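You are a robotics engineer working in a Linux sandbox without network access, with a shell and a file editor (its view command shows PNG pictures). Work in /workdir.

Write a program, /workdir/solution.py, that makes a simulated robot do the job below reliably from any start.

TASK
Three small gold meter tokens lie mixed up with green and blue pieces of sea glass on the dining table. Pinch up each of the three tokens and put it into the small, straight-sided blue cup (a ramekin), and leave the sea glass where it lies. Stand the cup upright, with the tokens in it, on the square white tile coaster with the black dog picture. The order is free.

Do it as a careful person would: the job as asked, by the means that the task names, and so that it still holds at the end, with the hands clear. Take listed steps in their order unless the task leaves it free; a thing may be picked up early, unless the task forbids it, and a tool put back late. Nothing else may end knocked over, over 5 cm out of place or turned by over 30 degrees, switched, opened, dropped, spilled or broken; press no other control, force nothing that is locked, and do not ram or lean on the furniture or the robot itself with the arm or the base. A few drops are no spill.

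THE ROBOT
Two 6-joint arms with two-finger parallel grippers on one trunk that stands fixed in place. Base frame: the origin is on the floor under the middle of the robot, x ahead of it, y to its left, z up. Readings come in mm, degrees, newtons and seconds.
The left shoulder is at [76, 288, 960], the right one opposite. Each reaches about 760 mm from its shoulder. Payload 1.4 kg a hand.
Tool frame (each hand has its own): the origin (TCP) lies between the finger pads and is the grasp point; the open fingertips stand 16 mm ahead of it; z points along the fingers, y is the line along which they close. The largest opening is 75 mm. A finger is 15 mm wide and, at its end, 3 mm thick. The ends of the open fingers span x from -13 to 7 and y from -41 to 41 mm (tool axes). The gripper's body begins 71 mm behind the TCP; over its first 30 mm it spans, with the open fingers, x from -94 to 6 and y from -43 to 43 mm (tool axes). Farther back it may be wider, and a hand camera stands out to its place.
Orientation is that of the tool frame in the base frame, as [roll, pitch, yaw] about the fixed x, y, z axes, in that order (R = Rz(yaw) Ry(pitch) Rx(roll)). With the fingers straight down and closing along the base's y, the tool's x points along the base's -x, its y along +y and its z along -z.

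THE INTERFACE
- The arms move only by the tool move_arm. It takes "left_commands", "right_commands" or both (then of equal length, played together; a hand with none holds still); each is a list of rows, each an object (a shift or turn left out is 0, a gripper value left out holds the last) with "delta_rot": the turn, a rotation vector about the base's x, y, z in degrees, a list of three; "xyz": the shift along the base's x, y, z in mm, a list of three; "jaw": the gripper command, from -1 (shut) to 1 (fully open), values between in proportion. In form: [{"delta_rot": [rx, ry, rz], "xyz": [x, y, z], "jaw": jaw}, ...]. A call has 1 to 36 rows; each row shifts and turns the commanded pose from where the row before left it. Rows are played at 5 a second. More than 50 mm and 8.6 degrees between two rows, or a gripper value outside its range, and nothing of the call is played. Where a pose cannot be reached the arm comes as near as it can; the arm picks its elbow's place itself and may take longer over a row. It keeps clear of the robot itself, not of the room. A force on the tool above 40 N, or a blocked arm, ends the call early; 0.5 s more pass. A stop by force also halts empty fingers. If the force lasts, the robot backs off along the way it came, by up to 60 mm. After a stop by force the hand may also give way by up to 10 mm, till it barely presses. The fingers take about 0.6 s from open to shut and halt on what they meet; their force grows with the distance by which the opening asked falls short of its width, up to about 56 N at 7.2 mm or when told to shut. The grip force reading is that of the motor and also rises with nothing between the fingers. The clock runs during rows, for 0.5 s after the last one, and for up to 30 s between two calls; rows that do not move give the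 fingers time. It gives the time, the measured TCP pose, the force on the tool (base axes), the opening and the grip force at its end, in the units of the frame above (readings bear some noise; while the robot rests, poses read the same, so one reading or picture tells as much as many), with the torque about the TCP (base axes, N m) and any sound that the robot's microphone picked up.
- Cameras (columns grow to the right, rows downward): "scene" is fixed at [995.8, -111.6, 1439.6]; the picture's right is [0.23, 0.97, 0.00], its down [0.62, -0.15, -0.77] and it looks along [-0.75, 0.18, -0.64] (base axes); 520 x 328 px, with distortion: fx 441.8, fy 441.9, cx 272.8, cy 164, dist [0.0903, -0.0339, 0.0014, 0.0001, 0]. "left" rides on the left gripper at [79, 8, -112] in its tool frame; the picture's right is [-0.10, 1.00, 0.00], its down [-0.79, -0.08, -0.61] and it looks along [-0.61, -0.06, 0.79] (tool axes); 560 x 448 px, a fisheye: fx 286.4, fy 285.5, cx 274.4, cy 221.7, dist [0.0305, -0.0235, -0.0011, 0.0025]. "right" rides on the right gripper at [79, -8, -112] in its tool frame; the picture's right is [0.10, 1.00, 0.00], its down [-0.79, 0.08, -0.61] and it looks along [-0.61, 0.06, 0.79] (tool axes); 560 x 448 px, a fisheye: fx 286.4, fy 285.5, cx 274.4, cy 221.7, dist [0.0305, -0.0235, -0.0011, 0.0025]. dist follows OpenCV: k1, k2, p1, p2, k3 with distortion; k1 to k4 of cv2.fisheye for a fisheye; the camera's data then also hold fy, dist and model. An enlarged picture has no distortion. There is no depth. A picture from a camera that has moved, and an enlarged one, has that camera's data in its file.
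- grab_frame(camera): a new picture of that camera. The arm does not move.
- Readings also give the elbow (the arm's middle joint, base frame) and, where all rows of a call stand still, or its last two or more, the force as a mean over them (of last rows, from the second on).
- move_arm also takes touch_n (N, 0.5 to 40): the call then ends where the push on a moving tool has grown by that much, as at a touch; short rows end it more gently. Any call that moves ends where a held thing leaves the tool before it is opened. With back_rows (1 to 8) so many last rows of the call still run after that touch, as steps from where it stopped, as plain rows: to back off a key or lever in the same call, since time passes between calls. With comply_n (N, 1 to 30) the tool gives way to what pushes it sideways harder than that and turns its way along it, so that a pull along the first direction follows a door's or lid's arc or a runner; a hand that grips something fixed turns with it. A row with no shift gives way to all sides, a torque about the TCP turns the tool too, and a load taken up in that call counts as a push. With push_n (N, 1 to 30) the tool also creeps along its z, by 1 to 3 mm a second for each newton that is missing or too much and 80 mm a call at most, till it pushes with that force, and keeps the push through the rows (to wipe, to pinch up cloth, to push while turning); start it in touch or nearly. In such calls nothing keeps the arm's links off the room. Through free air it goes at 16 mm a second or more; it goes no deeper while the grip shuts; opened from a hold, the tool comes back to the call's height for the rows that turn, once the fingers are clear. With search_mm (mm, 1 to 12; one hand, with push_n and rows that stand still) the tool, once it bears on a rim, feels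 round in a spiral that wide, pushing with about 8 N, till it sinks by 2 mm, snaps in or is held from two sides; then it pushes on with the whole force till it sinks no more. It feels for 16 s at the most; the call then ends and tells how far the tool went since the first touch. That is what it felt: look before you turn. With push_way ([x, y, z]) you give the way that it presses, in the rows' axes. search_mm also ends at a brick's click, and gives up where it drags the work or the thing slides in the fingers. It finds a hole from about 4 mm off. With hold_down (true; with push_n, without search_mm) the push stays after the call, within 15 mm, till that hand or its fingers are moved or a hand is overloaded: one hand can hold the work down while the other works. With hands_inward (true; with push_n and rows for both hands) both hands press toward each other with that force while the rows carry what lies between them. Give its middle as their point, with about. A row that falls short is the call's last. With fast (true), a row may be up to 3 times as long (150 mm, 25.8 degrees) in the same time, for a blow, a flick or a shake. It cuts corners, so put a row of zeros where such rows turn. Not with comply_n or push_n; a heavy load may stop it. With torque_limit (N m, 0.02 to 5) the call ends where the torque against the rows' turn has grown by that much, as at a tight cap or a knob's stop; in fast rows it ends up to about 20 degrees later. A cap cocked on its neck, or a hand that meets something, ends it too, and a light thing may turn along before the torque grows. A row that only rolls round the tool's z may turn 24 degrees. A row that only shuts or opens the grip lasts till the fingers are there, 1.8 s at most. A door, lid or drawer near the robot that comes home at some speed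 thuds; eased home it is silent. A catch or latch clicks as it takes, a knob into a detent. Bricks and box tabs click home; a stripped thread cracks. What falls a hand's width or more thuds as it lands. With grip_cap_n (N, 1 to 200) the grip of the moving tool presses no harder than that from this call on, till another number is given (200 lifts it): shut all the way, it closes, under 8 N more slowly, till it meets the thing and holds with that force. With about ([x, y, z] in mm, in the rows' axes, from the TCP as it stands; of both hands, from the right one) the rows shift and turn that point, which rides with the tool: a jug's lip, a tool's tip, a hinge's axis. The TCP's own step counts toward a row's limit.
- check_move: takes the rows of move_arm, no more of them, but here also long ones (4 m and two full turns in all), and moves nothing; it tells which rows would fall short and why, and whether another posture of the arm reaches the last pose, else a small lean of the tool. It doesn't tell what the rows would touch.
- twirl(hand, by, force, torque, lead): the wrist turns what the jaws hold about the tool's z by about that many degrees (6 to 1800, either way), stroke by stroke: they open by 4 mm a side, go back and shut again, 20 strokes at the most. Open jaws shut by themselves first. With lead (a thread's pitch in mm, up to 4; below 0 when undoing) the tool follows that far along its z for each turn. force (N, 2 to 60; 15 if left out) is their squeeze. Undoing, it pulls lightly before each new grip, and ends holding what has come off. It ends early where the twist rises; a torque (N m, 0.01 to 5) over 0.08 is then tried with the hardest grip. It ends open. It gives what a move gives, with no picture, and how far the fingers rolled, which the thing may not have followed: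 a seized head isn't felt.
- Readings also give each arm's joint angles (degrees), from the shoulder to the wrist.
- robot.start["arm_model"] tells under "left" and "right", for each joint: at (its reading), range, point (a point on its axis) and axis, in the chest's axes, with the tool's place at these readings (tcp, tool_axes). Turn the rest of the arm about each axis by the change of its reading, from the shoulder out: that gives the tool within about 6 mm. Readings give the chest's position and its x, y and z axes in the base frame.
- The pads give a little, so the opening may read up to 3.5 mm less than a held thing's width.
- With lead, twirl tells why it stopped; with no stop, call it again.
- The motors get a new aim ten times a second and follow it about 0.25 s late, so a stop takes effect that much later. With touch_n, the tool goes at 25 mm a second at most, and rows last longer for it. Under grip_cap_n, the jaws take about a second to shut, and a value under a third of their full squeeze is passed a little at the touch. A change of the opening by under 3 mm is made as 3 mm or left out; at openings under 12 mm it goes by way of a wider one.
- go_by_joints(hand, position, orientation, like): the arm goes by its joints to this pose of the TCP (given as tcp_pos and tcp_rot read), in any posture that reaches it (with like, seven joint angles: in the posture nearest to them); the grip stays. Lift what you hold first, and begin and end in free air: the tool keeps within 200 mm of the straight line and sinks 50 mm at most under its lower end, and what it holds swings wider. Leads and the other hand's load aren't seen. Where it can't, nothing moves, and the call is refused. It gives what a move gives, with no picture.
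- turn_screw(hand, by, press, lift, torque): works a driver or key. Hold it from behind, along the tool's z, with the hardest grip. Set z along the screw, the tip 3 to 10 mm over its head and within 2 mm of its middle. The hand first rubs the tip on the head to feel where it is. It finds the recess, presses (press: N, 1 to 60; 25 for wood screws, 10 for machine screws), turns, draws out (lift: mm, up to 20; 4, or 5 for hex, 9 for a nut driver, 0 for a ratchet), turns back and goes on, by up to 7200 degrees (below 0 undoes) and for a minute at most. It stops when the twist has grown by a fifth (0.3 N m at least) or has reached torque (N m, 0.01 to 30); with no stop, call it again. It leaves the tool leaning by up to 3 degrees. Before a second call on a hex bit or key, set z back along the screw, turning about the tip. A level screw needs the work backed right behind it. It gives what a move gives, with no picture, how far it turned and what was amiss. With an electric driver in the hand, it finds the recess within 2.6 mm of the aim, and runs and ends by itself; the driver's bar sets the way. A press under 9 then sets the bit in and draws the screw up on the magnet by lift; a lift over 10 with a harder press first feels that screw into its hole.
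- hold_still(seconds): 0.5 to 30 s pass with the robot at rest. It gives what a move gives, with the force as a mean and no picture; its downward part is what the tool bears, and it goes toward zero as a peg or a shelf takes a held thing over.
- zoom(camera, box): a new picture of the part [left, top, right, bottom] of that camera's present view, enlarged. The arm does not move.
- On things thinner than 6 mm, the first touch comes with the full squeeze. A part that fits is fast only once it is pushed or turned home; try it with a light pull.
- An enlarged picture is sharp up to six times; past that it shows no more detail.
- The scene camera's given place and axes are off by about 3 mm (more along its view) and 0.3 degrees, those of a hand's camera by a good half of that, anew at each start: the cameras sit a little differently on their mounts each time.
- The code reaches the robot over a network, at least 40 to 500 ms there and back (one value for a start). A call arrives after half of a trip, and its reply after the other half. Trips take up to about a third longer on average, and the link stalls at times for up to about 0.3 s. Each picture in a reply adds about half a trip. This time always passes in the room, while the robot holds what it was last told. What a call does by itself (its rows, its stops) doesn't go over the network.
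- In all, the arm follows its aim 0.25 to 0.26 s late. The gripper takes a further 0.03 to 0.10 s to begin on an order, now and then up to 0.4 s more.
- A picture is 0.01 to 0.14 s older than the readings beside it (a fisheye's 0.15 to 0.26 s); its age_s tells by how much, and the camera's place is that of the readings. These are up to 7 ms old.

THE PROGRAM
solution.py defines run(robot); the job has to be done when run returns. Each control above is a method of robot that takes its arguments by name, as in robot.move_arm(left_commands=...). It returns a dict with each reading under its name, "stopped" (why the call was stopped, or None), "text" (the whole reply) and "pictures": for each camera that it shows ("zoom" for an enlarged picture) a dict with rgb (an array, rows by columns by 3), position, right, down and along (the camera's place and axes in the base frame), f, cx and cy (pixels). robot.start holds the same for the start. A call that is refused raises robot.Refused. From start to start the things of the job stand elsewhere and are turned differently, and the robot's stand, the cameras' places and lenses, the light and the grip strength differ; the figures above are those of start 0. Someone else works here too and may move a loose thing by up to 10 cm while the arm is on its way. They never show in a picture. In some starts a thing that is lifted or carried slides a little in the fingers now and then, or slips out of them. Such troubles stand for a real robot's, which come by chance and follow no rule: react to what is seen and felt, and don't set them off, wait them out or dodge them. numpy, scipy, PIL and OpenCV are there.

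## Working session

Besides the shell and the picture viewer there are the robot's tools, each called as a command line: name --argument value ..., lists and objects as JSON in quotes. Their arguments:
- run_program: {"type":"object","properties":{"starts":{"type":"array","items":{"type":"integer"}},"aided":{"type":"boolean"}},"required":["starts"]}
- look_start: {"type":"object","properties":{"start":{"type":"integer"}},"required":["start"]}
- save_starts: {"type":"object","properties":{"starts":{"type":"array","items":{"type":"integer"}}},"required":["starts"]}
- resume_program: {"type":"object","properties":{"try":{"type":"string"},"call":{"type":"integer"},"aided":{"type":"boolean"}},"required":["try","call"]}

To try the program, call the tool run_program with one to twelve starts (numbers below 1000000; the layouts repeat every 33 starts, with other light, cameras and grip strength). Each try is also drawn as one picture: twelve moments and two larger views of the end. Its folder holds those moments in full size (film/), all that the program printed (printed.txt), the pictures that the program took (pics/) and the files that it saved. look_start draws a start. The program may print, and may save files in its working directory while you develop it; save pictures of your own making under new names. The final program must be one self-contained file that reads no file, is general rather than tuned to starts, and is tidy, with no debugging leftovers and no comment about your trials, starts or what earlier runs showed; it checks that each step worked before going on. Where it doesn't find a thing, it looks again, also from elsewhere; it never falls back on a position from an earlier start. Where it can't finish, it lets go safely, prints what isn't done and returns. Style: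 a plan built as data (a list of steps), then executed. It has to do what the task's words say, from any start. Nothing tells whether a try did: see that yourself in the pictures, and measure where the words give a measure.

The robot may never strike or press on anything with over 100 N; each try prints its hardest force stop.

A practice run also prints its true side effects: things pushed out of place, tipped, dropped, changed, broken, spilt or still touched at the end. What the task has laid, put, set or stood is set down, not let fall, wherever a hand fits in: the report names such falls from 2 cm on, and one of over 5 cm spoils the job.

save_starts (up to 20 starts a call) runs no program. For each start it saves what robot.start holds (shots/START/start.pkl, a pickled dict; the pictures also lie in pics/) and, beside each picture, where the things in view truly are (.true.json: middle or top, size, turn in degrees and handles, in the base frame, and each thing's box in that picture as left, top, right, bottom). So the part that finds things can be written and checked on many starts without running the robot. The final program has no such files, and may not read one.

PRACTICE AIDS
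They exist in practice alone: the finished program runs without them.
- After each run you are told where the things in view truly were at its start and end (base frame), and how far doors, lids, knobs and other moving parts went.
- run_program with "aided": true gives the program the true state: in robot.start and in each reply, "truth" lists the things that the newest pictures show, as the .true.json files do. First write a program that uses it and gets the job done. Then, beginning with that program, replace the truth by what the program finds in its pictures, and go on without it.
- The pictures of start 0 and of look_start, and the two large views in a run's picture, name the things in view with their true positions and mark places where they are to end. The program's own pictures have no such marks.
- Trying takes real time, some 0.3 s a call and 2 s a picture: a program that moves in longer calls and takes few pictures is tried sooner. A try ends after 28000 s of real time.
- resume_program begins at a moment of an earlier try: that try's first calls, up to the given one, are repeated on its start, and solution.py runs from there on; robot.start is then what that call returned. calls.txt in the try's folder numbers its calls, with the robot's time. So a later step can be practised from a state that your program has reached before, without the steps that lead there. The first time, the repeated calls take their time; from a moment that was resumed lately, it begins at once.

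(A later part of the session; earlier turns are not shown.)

```bash
cd /workdir; cat src/60_plan.py src/70_job.py; cat dev/tail.py dev/build.sh
```

```text
# ------------------------------------------------------------------ planning

HOVER = 60.0              # the tip's height over a thing's foot on the way to it
TOKEN_OPENING, RELEASE_OPENING, CUP_OPENING = 36.0, 31.0, 36.0
CUP_GRIP_DEPTH = 25.0
CUP_CARRY = 30.0          # the cup's height over the table while it is carried
CENTRED = 10.0            # how far the cup may stand from the coaster's middle
AWKWARD = 32.0            # the cost of a pinch above which the cup is rather moved away
YAWS, LEANS = (angles.ravel() for angles in np.meshgrid(np.arange(-85, 86, 10), np.arange(5, 41, 5)))
TOOLS = tool_axes(YAWS, LEANS)
SIGHT = np.outer(np.linspace(0.1, 0.6, 11), CAMERA - TIP)


@dataclass
class Table:
    """What lies where. A thing's place is the middle of its foot."""
    edge: Edge
    coaster: Coaster = None
    cup: np.ndarray = None
    tokens: list = field(default_factory=list)
    glass: list = field(default_factory=list)
    misses: list = field(default_factory=list)    # the pinches that failed, as (side, way)

    @property
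    def goal(self):
        return at_height(self.coaster.middle, TABLE_Z + COASTER_HEIGHT)

    def foot_z(self, xy):
        on_coaster = self.coaster is not None and self.coaster.outside(xy) < 0
        return TABLE_Z + COASTER_HEIGHT * on_coaster


@dataclass
class Way:
    """One of the tool's orientations at a place, with its cost."""
    cost: float
    index: int
    tip: np.ndarray

    @property
    def axes(self):
        return TOOLS[self.index]


@dataclass
class Step:
    action: str
    side: str
    place: np.ndarray = None


def turned(points):
    """Points in tool axes, as they stand from the tip in each of the orientations."""
    return points @ TOOLS.transpose(0, 2, 1)


def room(points, place, radius, height):
    """How far the points stay from a round thing when they come down beside it."""
    return np.where(points[..., 2] < place[2] + height + 6, distance(points, place) - radius, np.inf).min(-1)


def tight(gap, least):
    """The cost of a narrow gap."""
    return np.where(gap < least, np.inf, np.maximum(12 - gap, 0) ** 2 / 6)


def reach_cost(arm, tips, foot_z):
    askew = np.abs(YAWS - np.degrees(np.arctan2(*(tips - arm.joints.points[0]).T[1::-1])))
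    strain = np.maximum(arm.joints.strain(tips, TOOLS), arm.joints.strain(at_height(tips, foot_z + HOVER), TOOLS))
    return strain + askew / 25


def finger_middle(depth):
    """For each orientation: where the fingers' middle is from the tip, at a rim that far above it."""
    points = turned(hand_points(0))
    ahead = (points[..., :2] * unit(YAWS)[:, None]).sum(-1)
    low = points[..., 2] < depth + 2
    middle = (np.where(low, ahead, -np.inf).max(1) + np.where(low, ahead, np.inf).min(1)) / 2
    return at_height(middle[:, None] * unit(YAWS), 0)


def pinch_costs(arm, token, table):
    """The cost of each orientation for pinching a token."""
    points = token + turned(hand_points(TOKEN_OPENING))
    cost = reach_cost(arm, token, token[2]) + (LEANS - 10) ** 2 / 25
    for side, way in table.misses:
        if side == arm.side and distance(way.tip, token) < 30:
            cost += 6 * (np.abs(YAWS - YAWS[way.index]) < 25)
    cost += tight(room(points, table.cup, CUP_RADIUS + 1, CUP_HEIGHT), 4)
    cost += tight(room(token + turned(SIGHT), table.cup, CUP_RADIUS + 1, CUP_HEIGHT), 0) / 2
    for piece in table.glass:
        cost += tight(room(points, piece, GLASS_RADIUS, GLASS_HEIGHT), -4)
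    for other in table.tokens:
        if distance(other, token) > TOKEN_RADIUS:
            cost += tight(room(points, other, TOKEN_RADIUS, TOKEN_HEIGHT), -8)
    low = points[..., 2] < TABLE_Z + COASTER_HEIGHT + 4
    cost += tight(np.where(low, table.coaster.outside(points), np.inf).min(1), 0)
    ends = token + turned(np.outer([-0.5, 0.5], [0, TOKEN_OPENING, 0]))
    return cost + tight(table.edge.inside(ends).min(1) + 4, -6)


def release_costs(arm, cup, stack):
    """The cost of each orientation for laying a token on those in the cup, and the tip's places."""
    height = CUP_FLOOR + TOKEN_HEIGHT * stack + 4
    tips = cup + [0, 0, height] - finger_middle(CUP_HEIGHT - height)
    points = tips[:, None] + turned(hand_points(RELEASE_OPENING))
    within = (points[..., 2] < cup[2] + CUP_HEIGHT + 2) & (distance(points, cup) < 2 * CUP_RADIUS)
    gap = CUP_RADIUS - CUP_WALL - np.where(within, distance(points, cup), 0).max(1)
    return reach_cost(arm, tips, cup[2]) + tight(gap, 3), tips


def change_costs(most_lean):
    """The cost of going from one orientation to another while holding a thing."""
    lean = np.abs(LEANS[:, None] - LEANS)
    return np.where(lean > most_lean, np.inf, lean / 4 + np.abs(YAWS[:, None] - YAWS) / 40)


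def cheapest(costs, tips):
    index = costs.argmin()
    return Way(costs[index], index, np.broadcast_to(tips, (len(costs), 3))[index])


def token_way(arm, token, table):
    """The best pinch of a token from which the arm also gets it into the cup."""
    onward = (change_costs(15) + release_costs(arm, table.cup, 0)[0]).min(1)
    return cheapest(pinch_costs(arm, token, table) + onward, token)


def wall_costs(arm, cup, wall):
    """The cost of each orientation for holding the cup's left (1) or right (-1) wall, and the tip's places."""
    across = at_height(wall * (CUP_RADIUS - CUP_WALL / 2) * unit(YAWS + 90), CUP_HEIGHT - CUP_GRIP_DEPTH)
    tips = cup + across - finger_middle(CUP_GRIP_DEPTH)
    return reach_cost(arm, tips, cup[2]) + np.abs(LEANS - 15) / 4, tips


def cup_way(arm, cup, spot):
    """The best grip on the cup's wall with which the arm also gets it to a spot, and which wall."""
    ways = []
    for wall in (1, -1):
        costs, tips = wall_costs(arm, cup, wall)
        ways.append((cheapest(costs + (change_costs(0) + wall_costs(arm, spot, wall)[0]).min(1), tips), wall))
    return min(ways, key=lambda way: way[0].cost)


def cup_steps(arms, cup, spot):
    """The steps that take the cup to a spot with one hand; none if neither can."""
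    costs = {side: cup_way(arm, cup, spot)[0].cost for side, arm in arms.items()}
    side = min(costs, key=costs.get)
    return [Step("grip_cup", side, spot), Step("stand_cup", side, spot)] if costs[side] < np.inf else []


def free_spots(table):
    """Places in the middle of the table at which the cup can stand for a while, the nearest first."""
    spots = at_height(Grid((340, -210), (600, 211), 35).xy.reshape(-1, 2), TABLE_Z)
    free = (table.edge.inside(spots) > CUP_RADIUS + 15) & (table.coaster.outside(spots) > CUP_RADIUS + 15)
    for thing in table.tokens + table.glass:
        free &= distance(spots, thing) > CUP_RADIUS + GLASS_RADIUS + 15
    return sorted(spots[free], key=lambda spot: distance(spot, table.cup))


def next_token(arms, table, last_side, limit):
    """The steps for the token that is easiest to get into the cup; none if all cost over the limit."""
    ways = [(token_way(arm, token, table).cost + 3 * (side != last_side), side, token)
            for token in table.tokens for side, arm in arms.items()]
    cost, side, token = min(ways, key=lambda way: way[0])
    return [Step("pinch_token", side, token), Step("lay_token_in_cup", side)] if cost < limit else []


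def token_steps(arms, table, last_side):
    """The steps for one more token, and where the cup then stands: it is moved first if it hinders."""
    for limit in (AWKWARD, np.inf):
        if steps := next_token(arms, table, last_side, limit):
            return steps, table.cup
        for spot in [table.goal] + free_spots(table):
            steps = next_token(arms, replace(table, cup=spot), None, limit - 8)
            if steps and (first := cup_steps(arms, table.cup, spot)):
                return first + steps, spot
    return [], table.cup


def coaster_steps(arms, table):
    """The steps that stand the cup on the coaster, by way of a free spot if no hand reaches both."""
    if distance(table.cup, table.goal) <= CENTRED:
        return []
    if steps := cup_steps(arms, table.cup, table.goal):
        return steps
    for spot in free_spots(table):
        if (steps := cup_steps(arms, spot, table.goal)) and (first := cup_steps(arms, table.cup, spot)):
            return first + steps
    return []


def make_plan(arms, table):
    """The steps that are left: the tokens into the cup, then the cup on the coaster."""
    plan = []
    while table.tokens:
        steps, cup = token_steps(arms, table, plan[-1].side if plan else None)
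        if not steps:
            break
        plan += steps
        table = replace(table, cup=cup, tokens=[token for token in table.tokens if token is not steps[-2].place])
    return plan + coaster_steps(arms, table)


# ----------------------------------------------------------------- the steps

TOKEN_GRIP, CUP_GRIP = 25, 45      # newtons
TOKEN_HELD, CUP_HELD = (19, 28), (0.8, 14)    # the openings at which they are held
SEARCH_SPOTS = [(x, y) for x in (400, 500) for y in (0, 130, -130, 260, -260)]
ATTEMPTS = 12


def nearest(places, place, within):
    return min((other for other in places if distance(other, place) < within),
               key=lambda other: distance(other, place), default=None)


def merged(known, seen):
    """The places seen now, and those known before that are other ones."""
    return seen + [place for place in known if nearest(seen, place, 22) is None]


@dataclass
class Load:
    """What a hand holds, and how it was taken."""
    arm: Arm
    way: Way
    held: tuple
    release: float
    wall: int = 0


class Job:
    def __init__(self, robot):
        self.robot = robot
        self.arms = {side: Arm(robot, side) for side in PARKED}
        self.busy = set(self.arms)    # the arms that are not parked
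        self.random = np.random.default_rng(0)
        self.table = self.grain = self.load = None
        self.no_tokens = []           # places at which a close look showed no token
        self.misses = []
        self.in_cup = 0
        self.searched = False         # whether a lost token has been looked for everywhere

    # Looking

    def survey(self):
        """Finds everything anew: with the scene camera, then with the hands' for what is missing."""
        self.park()
        scene = View(self.robot.grab_frame(camera="scene")["pictures"]["scene"])
        boxes = [scene.box_round([(x, y + width, TABLE_Z) for x in (270, 680) for width in (0, 220)])
                 for y in range(-440, 300, 220)]
        views = [View(self.robot.zoom(camera="scene", box=box)["pictures"]["zoom"]) for box in boxes if box]
        self.table = Table(find_edge(views), misses=self.misses)
        self.grain = Grain(views, self.table.edge)
        self.note(views, WORK_AREA)
        self.table.tokens = [token for token in self.table.tokens
                             if nearest(self.no_tokens, token, 8) is None][:TOKEN_COUNT]
        spots = list(SEARCH_SPOTS)
        if self.table.cup is not None:
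            behind = self.table.cup[:2] - scene.place[:2]
            spots.insert(0, self.table.cup[:2] + 50 * behind / np.linalg.norm(behind))
        for spot in spots:
            if self.missing():
                self.search(at_height(spot, TABLE_Z))
        self.searched = self.searched or self.missing() == "a token"
        if self.table.cup is None or self.table.coaster is None:
            raise Trouble(f"{self.missing()} is not to be seen")

    def missing(self):
        if self.table.cup is None:
            return "the cup"
        if self.table.coaster is None:
            return "the coaster"
        return "a token" if self.in_cup + len(self.table.tokens) < TOKEN_COUNT and not self.searched else None

    def search(self, spot):
        ways = {arm: cheapest(reach_cost(arm, spot, TABLE_Z + 30) + np.abs(LEANS - 10) / 4, spot)
                for arm in self.arms.values()}
        arm = min(ways, key=lambda arm: ways[arm].cost)
        if ways[arm].cost < np.inf:
            self.hover(arm, ways[arm], TABLE_Z + 30)
            self.note([self.look(arm)], Grid.round(spot, 190, 1.0))

    def note(self, views, grid):
        """Enters what the views show of a part of the table, and gives the tokens among it."""
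        table = self.table
        table.coaster = find_coaster(views, grid, table.edge, 0.45 if table.coaster else 0.3) or table.coaster
        cup = find_cup(views, grid, TABLE_Z)
        if cup is not None and table.foot_z(cup) > TABLE_Z:
            cup = find_cup(views, grid, table.foot_z(cup))
        table.cup = table.cup if cup is None else cup
        free = table.edge.inside(grid.xy) > -10
        if cup is not None:
            free &= distance(grid.xy, cup) > CUP_RADIUS
        tokens = [at_height(token, table.foot_z(token)) for token in find_tokens(views, grid, TABLE_Z, free)]
        table.tokens = merged(table.tokens, tokens)
        table.glass = [piece for piece in merged(table.glass, find_glass(views, grid))
                       if table.edge.inside(piece) > -10 and nearest(table.tokens, piece, 14) is None]
        return tokens

    def look(self, arm):
        """A picture from a hand with its true pose, which also renews the arm's error."""
        view = View(self.robot.grab_frame(camera=arm.side)["pictures"][arm.side])
        fits, guess = [], arm.error
        for _ in range(8):
            fits.append(self.grain.align(view, arm.read_place, guess, self.random))
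            if fits[-1][1] > 0.2:
                break
            guess = self.random.normal(0, 0.6 * Grain.USUAL_ERROR)
        error, fit = max(fits, key=lambda result: result[1])
        if fit < 0.12:
            raise Trouble(f"the {arm.side} hand's picture does not match the table")
        arm.error = error
        return view.moved(error, arm.read_place)

    # Moving

    def park(self, but=None):
        for side in sorted(self.busy - {but}):
            self.arms[side].park()
            self.busy.remove(side)

    def hover(self, arm, way, foot_z):
        """Takes a hand over a place, clear of everything on the table."""
        if way.cost == np.inf:
            raise Trouble(f"the {arm.side} hand has no way to its work")
        self.park(but=arm.side)
        tip = at_height(way.tip, foot_z + HOVER)
        if arm.side not in self.busy:
            self.busy.add(arm.side)
            arm.travel(tip + [0, 0, 15], way.axes)
        else:
            arm.carry(tip, way.axes, 20 if self.load else 40)

    def check_load(self, name):
        low, high = self.load.held
        if not low < self.load.arm.opening < high:
            raise Trouble(f"the {name} is not in the fingers")

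    def let_go(self):
        """Puts back what is held, and lifts the hands clear."""
        load, self.load = self.load, None
        if load:
            arm, home = load.arm, load.way.tip
            with suppress(Trouble):
                if load.held[0] < arm.opening < load.held[1]:
                    if distance(arm.tip, home) > 8:
                        arm.rise(TABLE_Z + HOVER)
                        arm.carry(at_height(home, TABLE_Z + HOVER), load.way.axes, 20)
                    arm.touch_down(home, load.way.axes)
            arm.open_to(load.release)
        for side in self.busy:
            self.arms[side].rise(TABLE_Z + HOVER)

    # The steps of a plan

    def token_below(self, arm, token):
        """Takes a hand over a token, turned so that the fingers have room beside it."""
        for _ in range(4):
            way = token_way(arm, token, self.table)
            self.hover(arm, way, TABLE_Z)
            view = self.look(arm)
            seen = nearest(self.note([view], Grid.round(token, 170, 1.0)), token, 25)
            if seen is None and nearest(self.table.glass, token, 25) is None:
                seen = find_token_rim(view, token, 20)
            if seen is None:
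                self.no_tokens.append(token)
                raise Trouble("the token is not where it was")
            token, self.table.tokens = seen, merged(self.table.tokens, [seen])
            if pinch_costs(arm, token, self.table)[way.index] < way.cost + 8:
                return replace(way, tip=token)
        raise Trouble("there is no room to pinch the token")

    def straddle(self, arm, way):
        """Sets the fingertips on the table, one on each side of the token's middle."""
        arm.open_to(TOKEN_OPENING)
        arm.settle(way.tip + [0, 0, HOVER], way.axes, across=3, height=20)
        arm.settle(way.tip + [0, 0, 22], way.axes, across=2.5)
        token = find_token_rim(self.look(arm), way.tip, 12)
        if token is None:
            raise Trouble("the token is no longer under the hand")
        arm.touch_down(token, way.axes)
        view = View(self.robot.zoom(camera=arm.side, box=FINGERTIP_BOX)["pictures"]["zoom"])
        view = view.moved(arm.error, arm.read_place)
        token = find_token_rim(view, arm.tip, 14)
        if token is None:
            raise Trouble("the token is not between the fingers")
        off = token - find_fingertips(view, arm.tip, arm.axes, arm.opening)
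        ahead = at_height(unit(YAWS[way.index]) * (LEANS[way.index] - 20) / 8, 0)
        arm.slide(arm.tip + off + ahead, [RELEASE_OPENING, TOKEN_OPENING] * 3)

    def pinch_token(self, arm, token):
        self.misses.append((arm.side, token_way(arm, token, self.table)))
        way = self.token_below(arm, token, self.misses[-1][1])


# ---- development wrapper
import pickle as _pk, traceback as _tb, sys as _sys
class _Log:
    def __init__(s,robot):
        s.r=robot; s.log=[('start',{},robot.start)]; s.start=robot.start; s.Refused=robot.Refused
    def __getattr__(s,n):
        f=getattr(s.r,n)
        def g(**k):
            out=f(**k); s.log.append((n,k,out)); return out
        return g
_N=[]; _R=[None]; _VIEWS=[]
def _f(x):
    if isinstance(x,np.ndarray): return str(np.round(x,1).tolist()) if x.size<7 else 'y%.0f l%.1f r%.1f'%(np.degrees(np.arctan2(-x[0,1],x[1,1])),np.degrees(np.arctan2(-x[2,0],-x[2,2])),np.degrees(np.arcsin(x[2,1])))
    if isinstance(x,(list,tuple)): return '('+' '.join(_f(y) for y in x)+')'
    if isinstance(x,Coaster): return 'co'+_f(x.middle)+'@%d'%x.angle
    if isinstance(x,Arm): return x.side
    if isinstance(x,(float,np.floating)): return '%.2f'%x
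    return str(x) if isinstance(x,(str,int,bool,np.bool_,type(None))) else '.'
def _n(*a): _N.append('%d '%(len(_R[0].log)-1)+' '.join(_f(x) for x in a))
def _wrap(owner,name,pre=None,post=None):
    f=getattr(owner,name) if owner else globals()[name]
    def g(*a,**k):
        if pre: pre(*a,**k)
        out=f(*a,**k)
        if post: post(out,*a,**k)
        return out
    setattr(owner,name,g) if owner else globals().__setitem__(name,g)
for _x in ('pinch_token','lay_token_in_cup','grip_cup','stand_cup','survey','let_go','search'):
    _wrap(Job,_x,pre=lambda s,*a,_x=_x:_n('==',_x,*a))
for _x in ('settle','touch_down','travel','carry','rise'):
    if hasattr(Arm,_x): _wrap(Arm,_x,pre=lambda s,*a,_x=_x,**k:_n(' >',_x,*a[:2]))
def _read(o,s,r):
    _n('    tip',s.tip,s.axes,'lag',s.read_place-getattr(s,'aim',[s.read_place])[0],'F',np.round(r[s.side+'_wrist_force']),'w',s.opening,r[s.side+'_finger_force'],r['stopped'] or '',*[k for k in r if 'reach' in k or 'sound' in k or 'heard' in k])
_wrap(Arm,'read',post=_read)
_wrap(Grain,'align',post=lambda o,*a:_n('  align',o[0],o[1]))
_wrap(Job,'look',post=lambda o,s,arm:_VIEWS.append((len(_R[0].log)-1,o.place,o.axes,arm.tip,arm.axes)))
for _x in ('find_cup','find_coaster','find_tokens','holds_gold'):
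    _wrap(None,_x,post=lambda o,*a,_x=_x,**k:_n('  ',_x,o))
_wrap(Trouble,'__init__',pre=lambda s,*a:_n('!!!!',*a))
_run=run
def run(robot):
    _R[0]=_Log(robot)
    try: _run(_R[0])
    except Exception: _N.append(_tb.format_exc()); print(_tb.format_exc()[-600:])
    finally:
        open('notes.txt','w').write('\n'.join(_N)+'\n'); _pk.dump(_R[0].log,open('log.pkl','wb')); _pk.dump(_VIEWS,open('views.pkl','wb'))
cd /workdir
if [ "$1" = final ]; then cat src/*.py > solution.py; else cat src/*.py dev/tail.py > solution.py; fi
python -c "import solution" && wc -l solution.py
```

```bash
cd /workdir; ls; ls dev; cat dev/sum.py dev/pin.py dev/load.py dev/t8.py; ls runs 2>/dev/null | tail -20
```

```text
dev
pics
runs
shots
solution.py
src
start0
base.py
build.sh
exp1.py
exp2.py
exp3.py
exp4.py
exp5.py
geo.py
kin.py
load.py
pin.py
reg.py
sum.py
t1.py
t10.py
t11.py
t12.py
t13.py
t14.py
t2.py
t3.py
t4.py
t5.py
t6.py
t7.py
t8.py
t9.py
tail.py
import sys,glob,re,numpy as np
for d in sorted(glob.glob('/workdir/runs/%s_start*'%sys.argv[1]),key=lambda d:int(d.split('start')[-1])):
    L=open(d+'/notes.txt').read().split('\n')
    fits=[float(l.split()[-1]) for l in L if ' align ' in l]
    print(d.split('/')[-1],'calls',L[-2].split()[0],'minfit %.2f'%min(fits,default=0),'search',sum('== search' in l for l in L),[l for l in L if '!!!!' in l or 'Error' in l or 'reach' in l][:6])
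# one line per pinch: pose at contact, after shut
import sys,glob,re,numpy as np
for d in sorted(sum([glob.glob('/workdir/runs/%s*'%a) for a in sys.argv[1:]],[])):
    L=open(d+'/notes.txt').read().split('\n'); cur=None
    for i,l in enumerate(L):
        if '== ' in l: cur=l
        if '> touch_down' in l and 'pinch' in cur:
            g=np.array(eval(re.search(r'\[.*?\]',l).group())); j=i+1; T=[]
            while ' tip ' in L[j]: T.append(L[j]); j+=1
            P=[np.array(eval(re.search(r'\[.*?\]',t).group())) for t in T]
            yaw=float(re.search(r' y(\S+)',l).group(1)); u=np.array([np.cos(np.radians(yaw)),np.sin(np.radians(yaw))]); v=np.array([-u[1],u[0]])
            f=lambda p:'(%.1f %.1f z%.1f)'%((p-g)[:2]@u,(p-g)[:2]@v,p[2]-g[2])
            k=j
            while '==' not in L[k] and '!!!!' not in L[k]: k+=1
            print(d.split('start')[-1],l.split()[0],cur.split()[3][0],' '.join(l.split()[-3:-1]),'n%d'%(len(T)-1),f(P[-2]),' '.join(re.search(r' l\S+ r\S+',T[-2]).group().split()),'lagz',re.search(r'lag \[.*?, .*?, (.*?)\]',T[-2]).group(1),'shut',f(P[-1]),re.search(r' w \S+ \S+',T[-1]).group(),L[k][:40] if '!!!!' in L[k] else 'ok')
import glob,pickle,numpy as np,cv2,json
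from PIL import Image
np.set_printoptions(precision=1,suppress=True,linewidth=200)
for _f in sorted(glob.glob('/workdir/src/*.py')): exec(compile(open(_f).read(),_f,'exec'))
def truth(log,name):
    T={}
    for n,k,o in log:
        for t in o.get('truth',[]):
            if t['name']==name: T[tuple(t['centre'])]=t
    return list(T.values())
def scene_views(log): return [View(o['pictures']['zoom']) for n,k,o in log if n=='zoom' and k['camera']=='scene']
def montage(ims,cols,path='/tmp/v.png'):
    ims=[np.clip(i,0,255).astype(np.uint8) for i in ims]
    ims=[np.repeat(i[...,None],3,2) if i.ndim==2 else i for i in ims]
    h=max(i.shape[0] for i in ims); w=max(i.shape[1] for i in ims)
    ims=[np.pad(i,((0,h-i.shape[0]),(0,w-i.shape[1]),(0,0))) for i in ims]
    while len(ims)%cols: ims.append(ims[0]*0)
    Image.fromarray(np.vstack([np.hstack(ims[k:k+cols]) for k in range(0,len(ims),cols)])).save(path)
def label(im,s,sc=.45):
    im=np.ascontiguousarray(np.clip(im,0,255).astype(np.uint8)); cv2.putText(im,s,(2,12),0,sc,(255,255,0),1); return im
def hand_views(run):
    log=pickle.load(open(run+'/log.pkl','rb')); out={}
    for i,place,axes,tip,ax in pickle.load(open(run+'/views.pkl','rb')):
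        v=View(log[i][2]['pictures'][log[i][1]['camera']]); v.place,v.axes,v.tip,v.tool=place,axes,tip,ax; out[i]=v
    return log,out
def scene_at(log,i):
    V=[]
    while log[i][0]=='zoom': V.append(View(log[i][2]['pictures']['zoom'])); i-=1
    return V
exec(open('/workdir/dev/load.py').read())
import time
class R: pass
for s in range(33):
    r=R(); r.start=pickle.load(open(f'shots/{s}/start.pkl','rb')); T={}
    for f in glob.glob(f'shots/{s}/pics/*.true.json'):
        j=json.load(open(f)); j=j if isinstance(j,list) else j['things']
        for t in j: T[tuple(t['centre'])]=t
    g=lambda n:[at_height(t['centre'],750.) for t in T.values() if t['name']==n]
    co=[t for t in T.values() if t['name']=='tile coaster'][0]
    if s==23: e=Edge(45,194)
    else:
        v=View(r.start['pictures']['scene']); e=find_edge([v]); e=Edge(0,min((303,353,403,453),key=lambda x:abs(x-e.offset)))
    tb=Table(e,Coaster(np.array(co['centre'][:2],float),co['yaw']),g('ramekin')[0],g('meter token'),g('sea glass'))
    arms={h:Arm(r,h) for h in('left','right')}; t0=time.time()
    plan=make_plan(arms,tb); out=[]
    for st in plan:
        if st.action=='pinch_token':
            w=token_way(arms[st.side],st.place,tb); out.append('%s:y%d,l%d,c%.0f'%(st.side[0],YAWS[w.index],LEANS[w.index],w.cost)); tb.tokens=[t for t in tb.tokens if t is not st.place]
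        if st.action=='grip_cup':
            w,wall=cup_way(arms[st.side],tb.cup,st.place); out.append('CUP%s:y%d,l%d,w%d,c%.0f'%(st.side[0],YAWS[w.index],LEANS[w.index],wall,w.cost)); tb.cup=st.place
    print(s,' '.join(out),'%.1f'%(time.time()-t0))
005_start17
005_start2
005_start20
005_start22
005_start23
005_start24
005_start30
005_start34
005_start44
005_start6
006_start0
007_start11
007_start12
007_start16
007_start2
007_start23
007_start30
008_start0
008_start9
009_start9
```

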